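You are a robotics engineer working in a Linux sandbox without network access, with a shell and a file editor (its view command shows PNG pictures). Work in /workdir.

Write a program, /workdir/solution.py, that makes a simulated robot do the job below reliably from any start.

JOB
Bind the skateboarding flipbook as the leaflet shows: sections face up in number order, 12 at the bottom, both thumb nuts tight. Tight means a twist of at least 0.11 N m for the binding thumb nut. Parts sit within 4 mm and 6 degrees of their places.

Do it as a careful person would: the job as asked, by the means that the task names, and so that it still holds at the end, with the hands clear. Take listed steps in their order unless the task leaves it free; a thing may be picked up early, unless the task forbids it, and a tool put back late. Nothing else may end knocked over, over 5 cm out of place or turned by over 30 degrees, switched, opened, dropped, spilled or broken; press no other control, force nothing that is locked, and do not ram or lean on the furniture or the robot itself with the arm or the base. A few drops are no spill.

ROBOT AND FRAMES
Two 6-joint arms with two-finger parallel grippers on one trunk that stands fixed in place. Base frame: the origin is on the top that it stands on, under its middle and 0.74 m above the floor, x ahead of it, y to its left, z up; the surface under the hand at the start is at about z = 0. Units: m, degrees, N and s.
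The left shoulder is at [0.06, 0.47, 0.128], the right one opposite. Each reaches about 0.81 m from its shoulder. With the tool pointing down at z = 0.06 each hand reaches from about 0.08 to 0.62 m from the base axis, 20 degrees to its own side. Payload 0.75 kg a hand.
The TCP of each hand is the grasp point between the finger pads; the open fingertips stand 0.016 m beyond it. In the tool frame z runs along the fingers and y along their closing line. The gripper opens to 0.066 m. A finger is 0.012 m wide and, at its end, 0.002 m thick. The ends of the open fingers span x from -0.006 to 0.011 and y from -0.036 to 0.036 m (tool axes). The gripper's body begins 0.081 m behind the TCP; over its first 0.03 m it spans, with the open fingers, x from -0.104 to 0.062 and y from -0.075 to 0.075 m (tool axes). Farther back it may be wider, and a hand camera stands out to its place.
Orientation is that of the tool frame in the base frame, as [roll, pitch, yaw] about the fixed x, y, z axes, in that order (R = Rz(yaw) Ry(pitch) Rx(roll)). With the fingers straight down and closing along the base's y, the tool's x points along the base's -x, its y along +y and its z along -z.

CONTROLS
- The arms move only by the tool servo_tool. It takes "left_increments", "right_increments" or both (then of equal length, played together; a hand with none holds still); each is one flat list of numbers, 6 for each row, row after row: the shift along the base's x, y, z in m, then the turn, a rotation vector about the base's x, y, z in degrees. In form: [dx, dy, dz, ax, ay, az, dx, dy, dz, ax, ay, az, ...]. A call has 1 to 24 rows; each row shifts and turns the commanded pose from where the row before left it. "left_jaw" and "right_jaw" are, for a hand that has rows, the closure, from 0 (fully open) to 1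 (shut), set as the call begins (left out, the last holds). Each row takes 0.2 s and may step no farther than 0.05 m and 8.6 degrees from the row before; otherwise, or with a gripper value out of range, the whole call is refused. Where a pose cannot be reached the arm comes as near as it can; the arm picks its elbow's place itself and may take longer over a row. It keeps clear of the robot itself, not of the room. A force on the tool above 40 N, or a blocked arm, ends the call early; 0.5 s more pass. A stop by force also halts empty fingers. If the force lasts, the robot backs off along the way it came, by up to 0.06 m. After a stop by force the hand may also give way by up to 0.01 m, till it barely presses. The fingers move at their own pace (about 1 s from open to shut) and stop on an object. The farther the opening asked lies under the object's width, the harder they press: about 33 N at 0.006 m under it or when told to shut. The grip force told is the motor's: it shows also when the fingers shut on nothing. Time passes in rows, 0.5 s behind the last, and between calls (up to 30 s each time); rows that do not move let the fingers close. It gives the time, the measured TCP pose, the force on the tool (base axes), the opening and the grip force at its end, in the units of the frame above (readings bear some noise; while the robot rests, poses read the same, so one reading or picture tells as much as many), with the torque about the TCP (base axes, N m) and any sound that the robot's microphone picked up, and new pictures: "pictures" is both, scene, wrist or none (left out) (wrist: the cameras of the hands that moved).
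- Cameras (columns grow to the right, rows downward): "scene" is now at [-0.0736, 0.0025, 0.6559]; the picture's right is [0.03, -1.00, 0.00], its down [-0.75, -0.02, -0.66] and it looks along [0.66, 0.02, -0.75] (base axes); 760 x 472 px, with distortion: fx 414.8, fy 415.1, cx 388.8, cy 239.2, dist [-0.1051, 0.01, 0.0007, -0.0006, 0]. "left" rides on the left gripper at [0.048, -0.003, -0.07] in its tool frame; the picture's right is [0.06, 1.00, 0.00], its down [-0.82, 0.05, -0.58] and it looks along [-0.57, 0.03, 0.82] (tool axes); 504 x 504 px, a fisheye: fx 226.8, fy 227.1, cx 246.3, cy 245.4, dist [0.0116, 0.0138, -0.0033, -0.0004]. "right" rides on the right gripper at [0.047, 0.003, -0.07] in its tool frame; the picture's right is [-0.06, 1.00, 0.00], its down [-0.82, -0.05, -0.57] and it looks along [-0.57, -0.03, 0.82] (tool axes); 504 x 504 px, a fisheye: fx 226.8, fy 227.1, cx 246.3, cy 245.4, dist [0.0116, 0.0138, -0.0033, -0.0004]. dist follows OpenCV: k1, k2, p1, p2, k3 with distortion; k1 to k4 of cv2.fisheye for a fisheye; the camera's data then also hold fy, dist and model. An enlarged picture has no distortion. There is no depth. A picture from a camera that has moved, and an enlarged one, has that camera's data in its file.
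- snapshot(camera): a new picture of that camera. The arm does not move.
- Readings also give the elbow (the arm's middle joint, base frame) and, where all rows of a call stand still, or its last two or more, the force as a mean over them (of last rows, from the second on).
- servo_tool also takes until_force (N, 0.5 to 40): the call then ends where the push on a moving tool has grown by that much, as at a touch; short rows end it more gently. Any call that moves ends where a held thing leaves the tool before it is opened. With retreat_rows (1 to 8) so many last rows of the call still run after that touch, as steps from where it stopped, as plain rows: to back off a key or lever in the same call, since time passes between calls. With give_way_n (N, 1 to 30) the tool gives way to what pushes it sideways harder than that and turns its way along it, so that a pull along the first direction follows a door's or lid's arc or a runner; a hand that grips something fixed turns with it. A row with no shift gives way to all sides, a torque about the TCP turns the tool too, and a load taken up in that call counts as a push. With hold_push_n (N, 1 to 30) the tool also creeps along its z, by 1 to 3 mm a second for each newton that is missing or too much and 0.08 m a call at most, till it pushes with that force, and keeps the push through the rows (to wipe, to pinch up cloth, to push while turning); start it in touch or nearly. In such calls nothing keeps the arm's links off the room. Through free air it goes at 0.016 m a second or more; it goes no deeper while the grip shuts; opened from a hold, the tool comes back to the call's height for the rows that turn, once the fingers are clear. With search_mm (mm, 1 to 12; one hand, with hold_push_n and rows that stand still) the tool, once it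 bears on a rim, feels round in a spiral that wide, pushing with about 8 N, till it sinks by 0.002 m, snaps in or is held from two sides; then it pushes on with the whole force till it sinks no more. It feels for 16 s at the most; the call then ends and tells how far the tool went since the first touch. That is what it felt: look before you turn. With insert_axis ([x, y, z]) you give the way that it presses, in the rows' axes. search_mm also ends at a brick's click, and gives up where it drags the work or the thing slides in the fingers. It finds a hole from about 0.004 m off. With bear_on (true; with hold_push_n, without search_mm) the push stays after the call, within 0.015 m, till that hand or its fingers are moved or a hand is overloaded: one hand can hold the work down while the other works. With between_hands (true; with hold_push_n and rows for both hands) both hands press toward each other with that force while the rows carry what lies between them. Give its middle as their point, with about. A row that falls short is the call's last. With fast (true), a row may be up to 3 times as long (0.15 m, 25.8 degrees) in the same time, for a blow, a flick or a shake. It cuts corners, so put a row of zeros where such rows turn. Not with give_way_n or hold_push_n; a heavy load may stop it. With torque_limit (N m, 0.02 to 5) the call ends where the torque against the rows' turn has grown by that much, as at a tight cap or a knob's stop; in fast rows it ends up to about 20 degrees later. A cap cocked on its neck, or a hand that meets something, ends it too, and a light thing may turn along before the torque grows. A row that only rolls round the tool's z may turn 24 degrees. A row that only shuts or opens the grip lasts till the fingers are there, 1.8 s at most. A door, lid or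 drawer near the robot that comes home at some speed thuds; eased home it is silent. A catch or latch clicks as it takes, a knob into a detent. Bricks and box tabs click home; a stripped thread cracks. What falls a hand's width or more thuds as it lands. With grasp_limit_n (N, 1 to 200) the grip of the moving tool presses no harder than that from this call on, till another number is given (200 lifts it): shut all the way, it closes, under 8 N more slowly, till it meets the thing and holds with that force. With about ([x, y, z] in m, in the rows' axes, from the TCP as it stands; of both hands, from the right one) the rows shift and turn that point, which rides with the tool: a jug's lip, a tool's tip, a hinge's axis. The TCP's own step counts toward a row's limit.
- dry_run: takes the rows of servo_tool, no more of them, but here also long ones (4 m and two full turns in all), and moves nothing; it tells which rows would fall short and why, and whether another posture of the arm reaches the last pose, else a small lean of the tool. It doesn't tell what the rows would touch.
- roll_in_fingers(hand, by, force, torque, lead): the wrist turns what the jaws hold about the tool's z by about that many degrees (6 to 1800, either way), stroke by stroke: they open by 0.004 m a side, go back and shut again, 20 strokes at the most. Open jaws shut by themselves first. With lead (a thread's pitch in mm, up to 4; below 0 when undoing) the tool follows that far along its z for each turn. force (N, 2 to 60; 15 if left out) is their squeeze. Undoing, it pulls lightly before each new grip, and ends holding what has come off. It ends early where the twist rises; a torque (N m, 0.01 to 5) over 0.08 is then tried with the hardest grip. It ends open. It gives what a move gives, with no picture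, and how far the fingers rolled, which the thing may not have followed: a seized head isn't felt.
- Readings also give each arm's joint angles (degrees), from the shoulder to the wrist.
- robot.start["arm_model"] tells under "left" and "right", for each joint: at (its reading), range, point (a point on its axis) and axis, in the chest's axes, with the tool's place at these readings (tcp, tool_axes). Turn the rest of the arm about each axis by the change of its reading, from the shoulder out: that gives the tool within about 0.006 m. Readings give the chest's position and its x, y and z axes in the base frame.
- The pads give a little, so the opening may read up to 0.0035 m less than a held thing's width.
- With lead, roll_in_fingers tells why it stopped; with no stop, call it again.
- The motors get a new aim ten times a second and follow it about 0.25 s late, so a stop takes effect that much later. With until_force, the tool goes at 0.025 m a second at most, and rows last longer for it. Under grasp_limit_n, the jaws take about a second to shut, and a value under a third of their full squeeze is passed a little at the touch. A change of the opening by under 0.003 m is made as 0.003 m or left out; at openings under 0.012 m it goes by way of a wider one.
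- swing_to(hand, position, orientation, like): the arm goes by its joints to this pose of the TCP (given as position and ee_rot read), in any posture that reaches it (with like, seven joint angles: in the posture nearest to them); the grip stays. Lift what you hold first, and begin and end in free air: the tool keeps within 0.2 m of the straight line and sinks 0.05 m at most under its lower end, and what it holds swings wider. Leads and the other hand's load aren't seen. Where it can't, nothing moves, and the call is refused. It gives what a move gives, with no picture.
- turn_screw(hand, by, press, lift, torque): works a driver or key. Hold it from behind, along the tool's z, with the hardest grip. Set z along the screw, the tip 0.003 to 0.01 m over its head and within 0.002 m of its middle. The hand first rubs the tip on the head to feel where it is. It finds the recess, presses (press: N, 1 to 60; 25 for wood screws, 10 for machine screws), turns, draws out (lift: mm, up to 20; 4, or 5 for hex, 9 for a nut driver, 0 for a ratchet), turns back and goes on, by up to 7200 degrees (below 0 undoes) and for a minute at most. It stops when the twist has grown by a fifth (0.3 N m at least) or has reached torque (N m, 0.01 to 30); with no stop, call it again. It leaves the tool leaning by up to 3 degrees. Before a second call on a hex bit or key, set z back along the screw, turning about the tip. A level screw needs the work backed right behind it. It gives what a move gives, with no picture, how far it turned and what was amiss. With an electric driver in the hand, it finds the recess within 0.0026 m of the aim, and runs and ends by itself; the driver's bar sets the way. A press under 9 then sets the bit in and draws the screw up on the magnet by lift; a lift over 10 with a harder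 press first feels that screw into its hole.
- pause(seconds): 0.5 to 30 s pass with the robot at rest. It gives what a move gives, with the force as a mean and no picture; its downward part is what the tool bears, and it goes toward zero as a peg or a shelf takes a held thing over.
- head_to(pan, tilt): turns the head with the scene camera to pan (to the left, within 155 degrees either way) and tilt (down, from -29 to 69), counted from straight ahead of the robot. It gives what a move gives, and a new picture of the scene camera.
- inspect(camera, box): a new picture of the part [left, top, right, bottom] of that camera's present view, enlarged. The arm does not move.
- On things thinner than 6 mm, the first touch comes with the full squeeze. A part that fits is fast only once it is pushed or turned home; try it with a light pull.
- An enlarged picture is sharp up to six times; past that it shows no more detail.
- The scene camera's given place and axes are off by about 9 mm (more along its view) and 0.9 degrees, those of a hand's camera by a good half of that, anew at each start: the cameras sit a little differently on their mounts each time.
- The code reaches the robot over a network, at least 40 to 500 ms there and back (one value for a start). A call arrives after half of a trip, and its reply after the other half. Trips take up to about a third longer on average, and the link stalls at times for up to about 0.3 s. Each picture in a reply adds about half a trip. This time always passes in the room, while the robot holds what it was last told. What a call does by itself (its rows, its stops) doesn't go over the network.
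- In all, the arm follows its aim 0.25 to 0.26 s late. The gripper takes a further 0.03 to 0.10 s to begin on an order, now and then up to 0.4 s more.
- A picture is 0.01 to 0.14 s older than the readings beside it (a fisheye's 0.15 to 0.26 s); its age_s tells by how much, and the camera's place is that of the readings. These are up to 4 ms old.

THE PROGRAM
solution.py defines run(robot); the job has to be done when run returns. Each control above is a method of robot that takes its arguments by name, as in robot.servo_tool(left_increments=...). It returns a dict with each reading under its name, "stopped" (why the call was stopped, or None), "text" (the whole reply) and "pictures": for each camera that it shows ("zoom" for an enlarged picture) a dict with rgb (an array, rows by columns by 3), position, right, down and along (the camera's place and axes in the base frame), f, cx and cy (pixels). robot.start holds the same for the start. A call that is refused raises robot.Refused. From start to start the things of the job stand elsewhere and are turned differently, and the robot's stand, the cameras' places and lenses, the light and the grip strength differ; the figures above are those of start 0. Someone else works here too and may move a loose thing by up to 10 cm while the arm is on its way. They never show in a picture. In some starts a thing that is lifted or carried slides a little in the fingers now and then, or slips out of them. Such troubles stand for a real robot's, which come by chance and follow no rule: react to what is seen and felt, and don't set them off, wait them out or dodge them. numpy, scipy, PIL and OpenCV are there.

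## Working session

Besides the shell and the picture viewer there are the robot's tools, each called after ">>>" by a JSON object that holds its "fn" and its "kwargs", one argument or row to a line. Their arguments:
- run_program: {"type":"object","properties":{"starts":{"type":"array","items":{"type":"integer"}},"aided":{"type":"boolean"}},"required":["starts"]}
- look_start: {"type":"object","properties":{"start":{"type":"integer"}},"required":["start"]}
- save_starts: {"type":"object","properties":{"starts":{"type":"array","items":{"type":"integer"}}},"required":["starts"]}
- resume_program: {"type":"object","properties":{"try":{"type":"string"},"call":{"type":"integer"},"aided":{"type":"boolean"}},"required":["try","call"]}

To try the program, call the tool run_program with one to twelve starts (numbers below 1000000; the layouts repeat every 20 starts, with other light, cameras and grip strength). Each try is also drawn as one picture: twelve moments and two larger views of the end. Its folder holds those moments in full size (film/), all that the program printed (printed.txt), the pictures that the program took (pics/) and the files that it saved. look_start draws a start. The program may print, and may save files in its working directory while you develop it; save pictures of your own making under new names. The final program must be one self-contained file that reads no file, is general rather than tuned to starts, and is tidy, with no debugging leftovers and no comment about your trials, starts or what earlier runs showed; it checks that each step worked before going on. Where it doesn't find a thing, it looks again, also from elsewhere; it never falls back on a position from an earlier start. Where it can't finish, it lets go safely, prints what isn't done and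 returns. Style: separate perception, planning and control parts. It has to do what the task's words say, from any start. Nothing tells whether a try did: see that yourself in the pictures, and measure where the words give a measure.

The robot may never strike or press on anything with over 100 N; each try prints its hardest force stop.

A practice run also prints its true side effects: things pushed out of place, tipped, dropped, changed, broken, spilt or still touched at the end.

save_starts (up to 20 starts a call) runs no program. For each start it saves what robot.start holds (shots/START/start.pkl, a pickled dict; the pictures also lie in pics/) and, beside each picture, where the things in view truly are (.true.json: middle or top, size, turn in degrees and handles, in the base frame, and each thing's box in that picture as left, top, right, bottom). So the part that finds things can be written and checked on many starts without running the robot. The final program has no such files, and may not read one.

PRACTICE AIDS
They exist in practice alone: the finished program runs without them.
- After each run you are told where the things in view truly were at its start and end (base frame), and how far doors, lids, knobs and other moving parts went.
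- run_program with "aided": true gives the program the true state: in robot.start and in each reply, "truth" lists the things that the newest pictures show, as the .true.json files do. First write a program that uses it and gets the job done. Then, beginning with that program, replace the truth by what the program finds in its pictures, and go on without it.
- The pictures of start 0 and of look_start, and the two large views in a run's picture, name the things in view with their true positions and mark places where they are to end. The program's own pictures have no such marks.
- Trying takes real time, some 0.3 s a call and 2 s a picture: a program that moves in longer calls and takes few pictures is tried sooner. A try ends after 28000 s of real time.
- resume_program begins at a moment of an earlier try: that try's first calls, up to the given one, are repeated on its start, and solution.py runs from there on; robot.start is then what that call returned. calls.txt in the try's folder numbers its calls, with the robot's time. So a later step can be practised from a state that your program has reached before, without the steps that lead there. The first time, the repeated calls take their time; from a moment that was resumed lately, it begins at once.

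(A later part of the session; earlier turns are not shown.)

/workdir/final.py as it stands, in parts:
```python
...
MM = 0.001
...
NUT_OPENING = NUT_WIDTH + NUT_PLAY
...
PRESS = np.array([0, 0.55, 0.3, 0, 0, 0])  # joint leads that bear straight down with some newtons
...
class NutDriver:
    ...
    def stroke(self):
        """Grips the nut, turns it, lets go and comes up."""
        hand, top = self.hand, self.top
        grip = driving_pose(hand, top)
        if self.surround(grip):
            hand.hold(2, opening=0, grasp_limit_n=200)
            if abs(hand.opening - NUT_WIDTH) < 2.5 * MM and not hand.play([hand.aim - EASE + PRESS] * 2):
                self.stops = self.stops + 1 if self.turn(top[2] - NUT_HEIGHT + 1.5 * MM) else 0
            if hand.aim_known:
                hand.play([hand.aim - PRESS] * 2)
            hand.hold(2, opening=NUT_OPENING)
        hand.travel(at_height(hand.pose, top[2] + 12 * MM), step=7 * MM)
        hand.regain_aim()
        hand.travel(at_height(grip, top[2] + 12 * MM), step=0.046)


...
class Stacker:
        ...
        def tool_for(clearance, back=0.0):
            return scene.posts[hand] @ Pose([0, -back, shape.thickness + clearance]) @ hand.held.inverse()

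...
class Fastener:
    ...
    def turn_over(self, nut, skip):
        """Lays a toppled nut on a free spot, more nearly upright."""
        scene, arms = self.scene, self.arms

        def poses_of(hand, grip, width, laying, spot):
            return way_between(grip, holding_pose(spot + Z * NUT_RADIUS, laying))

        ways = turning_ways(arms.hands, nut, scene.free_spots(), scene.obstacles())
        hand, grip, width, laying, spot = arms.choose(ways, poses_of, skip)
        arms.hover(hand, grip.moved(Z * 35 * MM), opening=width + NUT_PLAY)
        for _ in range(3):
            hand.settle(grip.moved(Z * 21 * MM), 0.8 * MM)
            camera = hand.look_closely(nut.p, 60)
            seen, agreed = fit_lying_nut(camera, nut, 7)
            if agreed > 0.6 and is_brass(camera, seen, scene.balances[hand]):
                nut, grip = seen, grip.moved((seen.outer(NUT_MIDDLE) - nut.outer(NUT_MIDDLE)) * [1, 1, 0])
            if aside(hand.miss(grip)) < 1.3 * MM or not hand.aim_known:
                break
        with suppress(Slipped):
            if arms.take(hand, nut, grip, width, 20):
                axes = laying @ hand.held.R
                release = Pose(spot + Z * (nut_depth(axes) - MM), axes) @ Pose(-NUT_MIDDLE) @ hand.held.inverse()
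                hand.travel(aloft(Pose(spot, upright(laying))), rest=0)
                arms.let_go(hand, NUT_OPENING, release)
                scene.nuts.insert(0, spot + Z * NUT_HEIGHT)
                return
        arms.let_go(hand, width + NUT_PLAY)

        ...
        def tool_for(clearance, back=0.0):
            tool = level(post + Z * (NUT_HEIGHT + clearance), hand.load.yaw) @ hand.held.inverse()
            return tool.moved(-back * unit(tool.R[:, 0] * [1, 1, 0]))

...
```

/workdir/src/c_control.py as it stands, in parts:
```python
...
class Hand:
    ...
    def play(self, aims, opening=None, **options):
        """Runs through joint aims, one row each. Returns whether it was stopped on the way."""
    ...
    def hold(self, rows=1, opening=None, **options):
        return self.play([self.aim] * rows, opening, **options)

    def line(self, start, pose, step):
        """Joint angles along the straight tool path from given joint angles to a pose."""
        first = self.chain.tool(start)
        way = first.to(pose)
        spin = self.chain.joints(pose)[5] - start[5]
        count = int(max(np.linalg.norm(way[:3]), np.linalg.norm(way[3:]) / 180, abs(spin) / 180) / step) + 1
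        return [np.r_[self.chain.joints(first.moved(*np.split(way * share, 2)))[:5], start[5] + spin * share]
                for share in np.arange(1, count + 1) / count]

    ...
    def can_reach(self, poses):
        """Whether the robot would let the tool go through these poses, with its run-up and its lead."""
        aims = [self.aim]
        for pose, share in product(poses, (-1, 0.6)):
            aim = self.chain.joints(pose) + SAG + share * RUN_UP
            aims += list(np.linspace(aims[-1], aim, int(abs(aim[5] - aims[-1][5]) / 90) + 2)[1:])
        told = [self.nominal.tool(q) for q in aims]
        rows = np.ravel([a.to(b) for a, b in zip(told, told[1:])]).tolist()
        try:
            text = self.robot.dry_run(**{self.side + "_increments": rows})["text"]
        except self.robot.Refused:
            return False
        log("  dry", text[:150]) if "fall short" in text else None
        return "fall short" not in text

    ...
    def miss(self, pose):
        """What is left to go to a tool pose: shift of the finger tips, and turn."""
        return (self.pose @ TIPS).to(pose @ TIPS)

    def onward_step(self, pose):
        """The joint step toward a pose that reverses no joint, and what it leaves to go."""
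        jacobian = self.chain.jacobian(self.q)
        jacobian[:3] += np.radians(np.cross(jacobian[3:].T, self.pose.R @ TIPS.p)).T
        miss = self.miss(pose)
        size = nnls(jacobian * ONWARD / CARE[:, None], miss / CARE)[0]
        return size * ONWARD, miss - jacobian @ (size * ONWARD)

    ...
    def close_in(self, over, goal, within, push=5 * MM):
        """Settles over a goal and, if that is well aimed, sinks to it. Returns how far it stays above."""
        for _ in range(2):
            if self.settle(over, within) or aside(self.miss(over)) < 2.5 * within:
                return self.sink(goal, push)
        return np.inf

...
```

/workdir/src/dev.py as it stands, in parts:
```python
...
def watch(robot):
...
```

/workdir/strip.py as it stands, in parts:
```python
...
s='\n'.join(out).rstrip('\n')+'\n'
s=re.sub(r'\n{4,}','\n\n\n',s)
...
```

```bash
cd /workdir && python - <<'E'
p='src/h_job.py'; s=open(p).read()
old=s[s.index("            for _ in range(3):\n                if hand.close_in(tool_for(9 * MM)"):s.index("        return False\n\n    def driver_for")]
new='''            if hand.close_in(tool_for(9 * MM), tool_for(4 * MM), 0.5 * MM, 0) < np.inf:
                step = hand.onward_step(tool_for(0))[0]  # no way back from here: the book may hang on the nut
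                hand.play([hand.aim + step * share for share in (0.5, 1)] + [hand.aim + step + 0.7 * PRESS] * 4)
                log("pressed", hand.miss(tool_for(0)) / UNITS, watch.nuts)
                hand.play([hand.aim - 0.7 * PRESS] * 2)
                hand.release(NUT_OPENING)
                return True
'''
open(p,'w').write(s.replace(old,new))
p='src/g2_arms.py'; s=open(p).read()
assert s.count("hand.hold(2, opening=NUT_OPENING)")==1
open(p,'w').write(s.replace("hand.hold(2, opening=NUT_OPENING)","hand.release(NUT_OPENING)"))
p='src/c_control.py'; s=open(p).read()
old='''    def line(self, start, pose, step):'''
new='''    def release(self, opening):
        """Opens the fingers, and does so again if they haven't got there."""
        for _ in range(3):
            self.hold(2, opening=opening)
            if self.opening > opening - 4 * MM:
                return

'''+old
assert s.count(old)==1
open(p,'w').write(s.replace(old,new))
E
python strip.py && diff old/final_045.py final.py; python -m py_compile final.py && echo compiled
for d in runs/045_* runs/046_* runs/042_* runs/041_* runs/040_* runs/039_* ; do echo "$d calls=$(wc -l < $d/calls.txt) first=$(date -u -d @$(find $d -type f -printf '%T@\n' | sort -n | head -1 | cut -d. -f1) +%H:%M) last=$(date -u -d @$(find $d -type f -printf '%T@\n' | sort -n | tail -1 | cut -d. -f1) +%H:%M)"; done; for b in 032 035 043 044; do echo "$b n=$(ls -d runs/${b}_* | wc -l) $(find runs/${b}_* -type f -printf '%TH:%TM\n' | sort | sed -n '1p;$p' | tr '\n' ' ')"; done; ls -l --time-style=+%H:%M old/final_045.py
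```

```text
undefined []
unused ['run']
unused attrs set()
1990 lines; 0 over 120
317a318,324
>     def release(self, opening):
>         """Opens the fingers, and does so again if they haven't got there."""
>         for _ in range(3):
>             self.hold(2, opening=opening)
>             if self.opening > opening - 4 * MM:
>                 return
> 
1455c1462
<             hand.hold(2, opening=NUT_OPENING)
---
>             hand.release(NUT_OPENING)
1921,1929c1928,1933
<             for _ in range(3):
<                 if hand.close_in(tool_for(9 * MM), tool_for(4 * MM), 0.5 * MM, 0) == np.inf:
<                     break
<                 miss, (step, left) = hand.miss(tool_for(0)), hand.onward_step(tool_for(0))
<                 if miss[2] > -1.5 * MM or (aside(miss) < 1.5 * MM and aside(left) < 0.7 * MM):
<                     hand.play([hand.aim + step * share for share in (0.5, 1)] + [hand.aim + step + 0.7 * PRESS] * 4)
<                     hand.play([hand.aim - 0.7 * PRESS] * 2)
<                     hand.hold(2, opening=NUT_OPENING)
<                     return True
---
>             if hand.close_in(tool_for(9 * MM), tool_for(4 * MM), 0.5 * MM, 0) < np.inf:
>                 step = hand.onward_step(tool_for(0))[0]  # no way back from here: the book may hang on the nut
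>                 hand.play([hand.aim + step * share for share in (0.5, 1)] + [hand.aim + step + 0.7 * PRESS] * 4)
>                 hand.play([hand.aim - 0.7 * PRESS] * 2)
>                 hand.release(NUT_OPENING)
>                 return True
compiled
runs/045_start107241 calls=1465 first=00:00 last=20:43
runs/045_start218564 calls=1495 first=00:00 last=20:44
runs/045_start329987 calls=1447 first=00:00 last=20:43
runs/045_start40500 calls=1545 first=00:00 last=21:49
runs/045_start41723 calls=1517 first=00:00 last=20:43
runs/045_start440310 calls=1495 first=00:00 last=20:44
runs/045_start52306 calls=1762 first=00:00 last=20:43
runs/045_start551633 calls=1558 first=00:00 last=20:43
runs/045_start63849 calls=1417 first=00:00 last=20:43
runs/045_start74112 calls=1451 first=00:00 last=20:44
runs/045_start85555 calls=1379 first=00:00 last=20:43
runs/045_start96018 calls=1505 first=00:00 last=20:43
runs/046_start40500 calls=1128 first=00:00 last=23:18
runs/042_start84 calls=1205 first=00:00 last=17:20
runs/041_start88 calls=1175 first=00:00 last=16:28
runs/040_start82 calls=1242 first=00:00 last=15:22
runs/039_start82 calls=1195 first=00:00 last=14:56
032 n=12 00:00 04:22 
035 n=12 00:00 06:46 
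043 n=12 00:00 19:07 
044 n=12 00:00 20:39 
-rw-r--r-- 1 agent agent 96516 20:42 old/final_045.py
```

```bash
cd /workdir && cp final.py solution.py && cp final.py old/final_047.py
```

```text
(no output)
```

>>> {"fn": "run_program", "kwargs": {
  "starts": [40500,662004,773145,884272,995399]
}}

```text
start 40500: the program ran to its end; ended at 2019 s after 1498 calls; force stops 0; side effects: none; picture: runs/047_start40500/film.png
truly, at the start (base frame, m): card section one middle [0.385, -0.22, 0.018], turned -90.0 degrees; card section two middle [0.275, 0.12, 0.018], turned -90.0 degrees; card section three middle [0.495, -0.355, 0.018], turned -90.0 degrees; card section four middle [0.385, 0.255, 0.018], turned -90.0 degrees; card section five middle [0.495, 0.255, 0.018], turned -90.0 degrees; card section six middle [0.275, -0.355, 0.018], turned -90.0 degrees; card section seven middle [0.275, 0.255, 0.018], turned -90.0 degrees; card section eight middle [0.495, -0.22, 0.018], turned -90.0 degrees; card section nine middle [0.385, 0.12, 0.018], turned -90.0 degrees; card section ten middle [0.495, 0.12, 0.018], turned -90.0 degrees; card section eleven middle [0.275, -0.22, 0.018], turned -90.0 degrees; card section twelve middle [0.385, -0.355, 0.018], turned -90.0 degrees; front cover middle [0.495, -0.05, 0.018], turned -90.0 degrees; spine bar middle [0.41, 0.005, 0.019], turned -90.0 degrees; binding thumb nut middle [0.419, -0.07, 0.016], turned -164.0 degrees; binding thumb nut middle [0.344, -0.142, 0.016], turned -50.0 degrees
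truly, at the end (base frame, m): card section one middle [0.31, -0.051, 0.054], turned -90.0 degrees; card section two middle [0.31, -0.051, 0.052], turned -89.0 degrees; card section three middle [0.309, -0.051, 0.049], turned -90.0 degrees; card section four middle [0.31, -0.051, 0.047], turned -89.0 degrees; card section five middle [0.31, -0.051, 0.044], turned -89.0 degrees; card section six middle [0.309, -0.051, 0.042], turned -90.0 degrees; card section seven middle [0.31, -0.051, 0.039], turned -89.0 degrees; card section eight middle [0.309, -0.051, 0.036], turned -90.0 degrees; card section nine middle [0.31, -0.051, 0.034], turned -89.0 degrees; card section ten middle [0.309, -0.051, 0.031], turned -89.0 degrees; card section eleven middle [0.309, -0.051, 0.029], turned -90.0 degrees; card section twelve middle [0.309, -0.051, 0.026], turned -90.0 degrees; front cover middle [0.309, -0.051, 0.057], turned -90.0 degrees; spine bar middle [0.309, -0.009, 0.06], turned -89.0 degrees; binding thumb nut middle [0.291, -0.009, 0.068], turned -126.0 degrees; binding thumb nut middle [0.328, -0.009, 0.068], turned -33.0 degrees

start 662004: the program ran to its end; ended at 2703 s after 1829 calls; force stops 0; side effects: none; picture: runs/047_start662004/film.png
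truly, at the start (base frame, m): card section one middle [0.385, -0.22, 0.018], turned -90.0 degrees; card section two middle [0.275, 0.12, 0.018], turned -90.0 degrees; card section three middle [0.495, -0.355, 0.018], turned -90.0 degrees; card section four middle [0.385, 0.255, 0.018], turned -90.0 degrees; card section five middle [0.495, 0.255, 0.018], turned -90.0 degrees; card section six middle [0.275, -0.355, 0.018], turned -90.0 degrees; card section seven middle [0.275, 0.255, 0.018], turned -90.0 degrees; card section eight middle [0.495, -0.22, 0.018], turned -90.0 degrees; card section nine middle [0.385, 0.12, 0.018], turned -90.0 degrees; card section ten middle [0.495, 0.12, 0.018], turned -90.0 degrees; card section eleven middle [0.275, -0.22, 0.018], turned -90.0 degrees; card section twelve middle [0.385, -0.355, 0.018], turned -90.0 degrees; front cover middle [0.495, -0.05, 0.018], turned -90.0 degrees; spine bar middle [0.41, 0.005, 0.019], turned -90.0 degrees; binding thumb nut middle [0.419, -0.074, 0.016], turned -46.0 degrees; binding thumb nut middle [0.359, -0.136, 0.016], turned 12.0 degrees
truly, at the end (base frame, m): card section one middle [0.309, -0.051, 0.054], turned -89.0 degrees; card section two middle [0.308, -0.051, 0.052], turned -90.0 degrees; card section four middle [0.308, -0.051, 0.047], turned -90.0 degrees; card section five middle [0.309, -0.051, 0.044], turned -90.0 degrees; card section six middle [0.308, -0.051, 0.042], turned -91.0 degrees; card section eight middle [0.308, -0.051, 0.036], turned -91.0 degrees; card section ten middle [0.309, -0.051, 0.031], turned -91.0 degrees; card section eleven middle [0.309, -0.051, 0.029], turned -91.0 degrees; card section twelve middle [0.309, -0.051, 0.026], turned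 -91.0 degrees; front cover middle [0.309, -0.051, 0.057], turned -89.0 degrees; spine bar middle [0.308, -0.01, 0.059], turned -89.0 degrees; binding thumb nut middle [0.29, -0.009, 0.068], turned -37.0 degrees; binding thumb nut middle [0.327, -0.009, 0.068], turned 32.0 degrees; yellow t-shirt middle [0.419, -0.583, 0.034], its own corners (two of the hem, then the upper outer ends) [[0.488, -0.583, 0.002], [0.431, -0.583, 0.001], [0.391, -0.489, 0.001], [0.478, -0.665, 0.005]], the middle of its top edge [0.328, -0.578, 0.002], 21% lying open; back cover middle [0.309, -0.051, 0.044], turned -90.0 degrees; flipbook project board middle [0.385, -0.051, 0.015], turned -90.0 degrees

start 773145: the program ran to its end; ended at 2206 s after 1393 calls; force stops 0; side effects: none; picture: runs/047_start773145/film.png
truly, at the start (base frame, m): card section one middle [0.385, -0.22, 0.018], turned -90.0 degrees; card section two middle [0.275, 0.12, 0.018], turned -90.0 degrees; card section three middle [0.495, -0.355, 0.018], turned -90.0 degrees; card section four middle [0.385, 0.255, 0.018], turned -90.0 degrees; card section five middle [0.495, 0.255, 0.018], turned -90.0 degrees; card section six middle [0.275, -0.355, 0.018], turned -90.0 degrees; card section seven middle [0.275, 0.255, 0.018], turned -90.0 degrees; card section eight middle [0.495, -0.22, 0.018], turned -90.0 degrees; card section nine middle [0.385, 0.12, 0.018], turned -90.0 degrees; card section ten middle [0.495, 0.12, 0.018], turned -90.0 degrees; card section eleven middle [0.275, -0.22, 0.018], turned -90.0 degrees; card section twelve middle [0.385, -0.355, 0.018], turned -90.0 degrees; front cover middle [0.495, -0.05, 0.018], turned -90.0 degrees; spine bar middle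 [0.41, 0.005, 0.019], turned -90.0 degrees; binding thumb nut middle [0.401, -0.063, 0.016], turned -61.0 degrees; binding thumb nut middle [0.387, -0.109, 0.016], turned -49.0 degrees
truly, at the end (base frame, m): card section one middle [0.309, -0.049, 0.054], turned -91.0 degrees; card section two middle [0.308, -0.049, 0.052], turned -91.0 degrees; card section four middle [0.309, -0.049, 0.047], turned -90.0 degrees; card section five middle [0.309, -0.049, 0.044], turned -90.0 degrees; card section six middle [0.309, -0.049, 0.042], turned -90.0 degrees; card section seven middle [0.309, -0.049, 0.039], turned -90.0 degrees; card section eight middle [0.309, -0.049, 0.036], turned -90.0 degrees; card section nine middle [0.31, -0.049, 0.034], turned -90.0 degrees; card section ten middle [0.309, -0.049, 0.031], turned -90.0 degrees; card section eleven middle [0.31, -0.049, 0.029], turned -90.0 degrees; card section twelve middle [0.31, -0.049, 0.026], turned -90.0 degrees; front cover middle [0.31, -0.049, 0.057], turned -89.0 degrees; spine bar middle [0.309, -0.008, 0.06], turned -90.0 degrees; binding thumb nut middle [0.291, -0.007, 0.068], turned -36.0 degrees; binding thumb nut middle [0.328, -0.007, 0.068], turned -78.0 degrees; yellow t-shirt middle [0.419, -0.583, 0.034], its own corners (two of the hem, then the upper outer ends) [[0.488, -0.583, 0.002], [0.431, -0.583, 0.001], [0.39, -0.489, 0.001], [0.478, -0.665, 0.005]], the middle of its top edge [0.328, -0.578, 0.002], 21% lying open

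start 884272: the program ran to its end; ended at 1890 s after 1458 calls; force stops 0; side effects: none; picture: runs/047_start884272/film.png
truly, at the start (base frame, m): card section one middle [0.335, -0.22, 0.018], turned -90.0 degrees; card section two middle [0.225, 0.12, 0.018], turned -90.0 degrees; card section three middle [0.445, -0.355, 0.018], turned -90.0 degrees; card section four middle [0.335, 0.255, 0.018], turned -90.0 degrees; card section five middle [0.445, 0.255, 0.018], turned -90.0 degrees; card section six middle [0.225, -0.355, 0.018], turned -90.0 degrees; card section seven middle [0.225, 0.255, 0.018], turned -90.0 degrees; card section eight middle [0.445, -0.22, 0.018], turned -90.0 degrees; card section nine middle [0.335, 0.12, 0.018], turned -90.0 degrees; card section ten middle [0.445, 0.12, 0.018], turned -90.0 degrees; card section eleven middle [0.225, -0.22, 0.018], turned -90.0 degrees; card section twelve middle [0.335, -0.355, 0.018], turned -90.0 degrees; front cover middle [0.445, -0.05, 0.018], turned -90.0 degrees; spine bar middle [0.36, 0.005, 0.019], turned -90.0 degrees; binding thumb nut middle [0.317, -0.079, 0.016], turned 170.0 degrees; binding thumb nut middle [0.287, -0.13, 0.016], turned 113.0 degrees
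truly, at the end (base frame, m): card section one middle [0.259, -0.049, 0.054], turned -90.0 degrees; card section two middle [0.26, -0.049, 0.052], turned -89.0 degrees; card section three middle [0.259, -0.049, 0.049], turned -91.0 degrees; card section five middle [0.259, -0.049, 0.044], turned -90.0 degrees; card section six middle [0.259, -0.049, 0.042], turned -90.0 degrees; card section eight middle [0.259, -0.049, 0.036], turned -90.0 degrees; card section nine middle [0.26, -0.049, 0.034], turned -89.0 degrees; card section ten middle [0.259, -0.049, 0.031], turned -90.0 degrees; card section eleven middle [0.26, -0.049, 0.029], turned -89.0 degrees; card section twelve middle [0.26, -0.049, 0.026], turned -90.0 degrees; front cover middle [0.259, -0.049, 0.057], turned -90.0 degrees; spine bar middle [0.259, -0.008, 0.06], turned -90.0 degrees; binding thumb nut middle [0.241, -0.007, 0.068], turned -169.0 degrees; binding thumb nut middle [0.278, -0.007, 0.068], turned 133.0 degrees; yellow t-shirt middle [0.369, -0.583, 0.034], its own corners (two of the hem, then the upper outer ends) [[0.438, -0.583, 0.002], [0.381, -0.583, 0.001], [0.34, -0.489, 0.001], [0.428, -0.665, 0.005]], the middle of its top edge [0.278, -0.578, 0.002], 21% lying open; back cover middle [0.259, -0.049, 0.044], turned -90.0 degrees

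start 995399: the program ran to its end; ended at 1707 s after 1330 calls; force stops 0; side effects: none; picture: runs/047_start995399/film.png
truly, at the start (base frame, m): card section one middle [0.335, -0.17, 0.018], turned -90.0 degrees; card section two middle [0.225, 0.17, 0.018], turned -90.0 degrees; card section three middle [0.445, -0.305, 0.018], turned -90.0 degrees; card section four middle [0.335, 0.305, 0.018], turned -90.0 degrees; card section five middle [0.445, 0.305, 0.018], turned -90.0 degrees; card section six middle [0.225, -0.305, 0.018], turned -90.0 degrees; card section seven middle [0.225, 0.305, 0.018], turned -90.0 degrees; card section eight middle [0.445, -0.17, 0.018], turned -90.0 degrees; card section nine middle [0.335, 0.17, 0.018], turned -90.0 degrees; card section ten middle [0.445, 0.17, 0.018], turned -90.0 degrees; card section eleven middle [0.225, -0.17, 0.018], turned -90.0 degrees; card section twelve middle [0.335, -0.305, 0.018], turned -90.0 degrees; front cover middle [0.445, 0.0, 0.018], turned -90.0 degrees; spine bar middle [0.36, 0.055, 0.019], turned -90.0 degrees; binding thumb nut middle [0.384, -0.01, 0.016], turned 104.0 degrees; binding thumb nut middle [0.344, -0.056, 0.016], turned -109.0 degrees
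truly, at the end (base frame, m): card section one middle [0.26, 0.0, 0.054], turned -90.0 degrees; card section two middle [0.26, 0.0, 0.052], turned -90.0 degrees; card section three middle [0.26, 0.0, 0.049], turned -91.0 degrees; card section four middle [0.26, 0.0, 0.047], turned -90.0 degrees; card section five middle [0.26, 0.0, 0.044], turned -90.0 degrees; card section six middle [0.26, 0.0, 0.042], turned -90.0 degrees; card section eight middle [0.26, 0.0, 0.036], turned -91.0 degrees; card section nine middle [0.26, 0.001, 0.034], turned -90.0 degrees; card section ten middle [0.261, 0.0, 0.031], turned -89.0 degrees; card section eleven middle [0.26, 0.0, 0.029], turned -91.0 degrees; card section twelve middle [0.26, 0.001, 0.026], turned -91.0 degrees; front cover middle [0.26, 0.0, 0.057], turned -90.0 degrees; spine bar middle [0.26, 0.042, 0.06], turned -90.0 degrees; binding thumb nut middle [0.242, 0.043, 0.068], turned 115.0 degrees; binding thumb nut middle [0.279, 0.042, 0.068], turned -111.0 degrees; yellow t-shirt middle [0.369, -0.533, 0.034], its own corners (two of the hem, then the upper outer ends) [[0.438, -0.533, 0.002], [0.381, -0.533, 0.001], [0.34, -0.439, 0.001], [0.428, -0.615, 0.005]], the middle of its top edge [0.278, -0.528, 0.002], 21% lying open
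```

```bash
cd /workdir && cmp solution.py old/final_047.py && echo "solution.py is the tested file"; for d in runs/047_*; do echo "$d printed: [$(cat $d/printed.txt)] last call: $(tail -1 $d/calls.txt)"; done; ls runs/047_start662004/film; python -c "
from PIL import Image, ImageDraw
import glob
ds=sorted(glob.glob('runs/047_*'))
print(Image.open(ds[0]+'/film.png').size)
"
```

```text
solution.py is the tested file
runs/047_start40500 printed: [] last call: 1498 2019.2 s servo_tool
runs/047_start662004 printed: [] last call: 1829 2702.5 s servo_tool
runs/047_start773145 printed: [] last call: 1393 2205.3 s servo_tool
runs/047_start884272 printed: [] last call: 1458 1890.3 s servo_tool
runs/047_start995399 printed: [] last call: 1330 1707.1 s servo_tool
00_0s.png
01_75s.png
02_123s.png
03_249s.png
04_480s.png
05_730s.png
06_900s.png
07_1231s.png
08_1680s.png
09_2176s.png
10_2413s.png
11_2703s.png
(1280, 1000)
```

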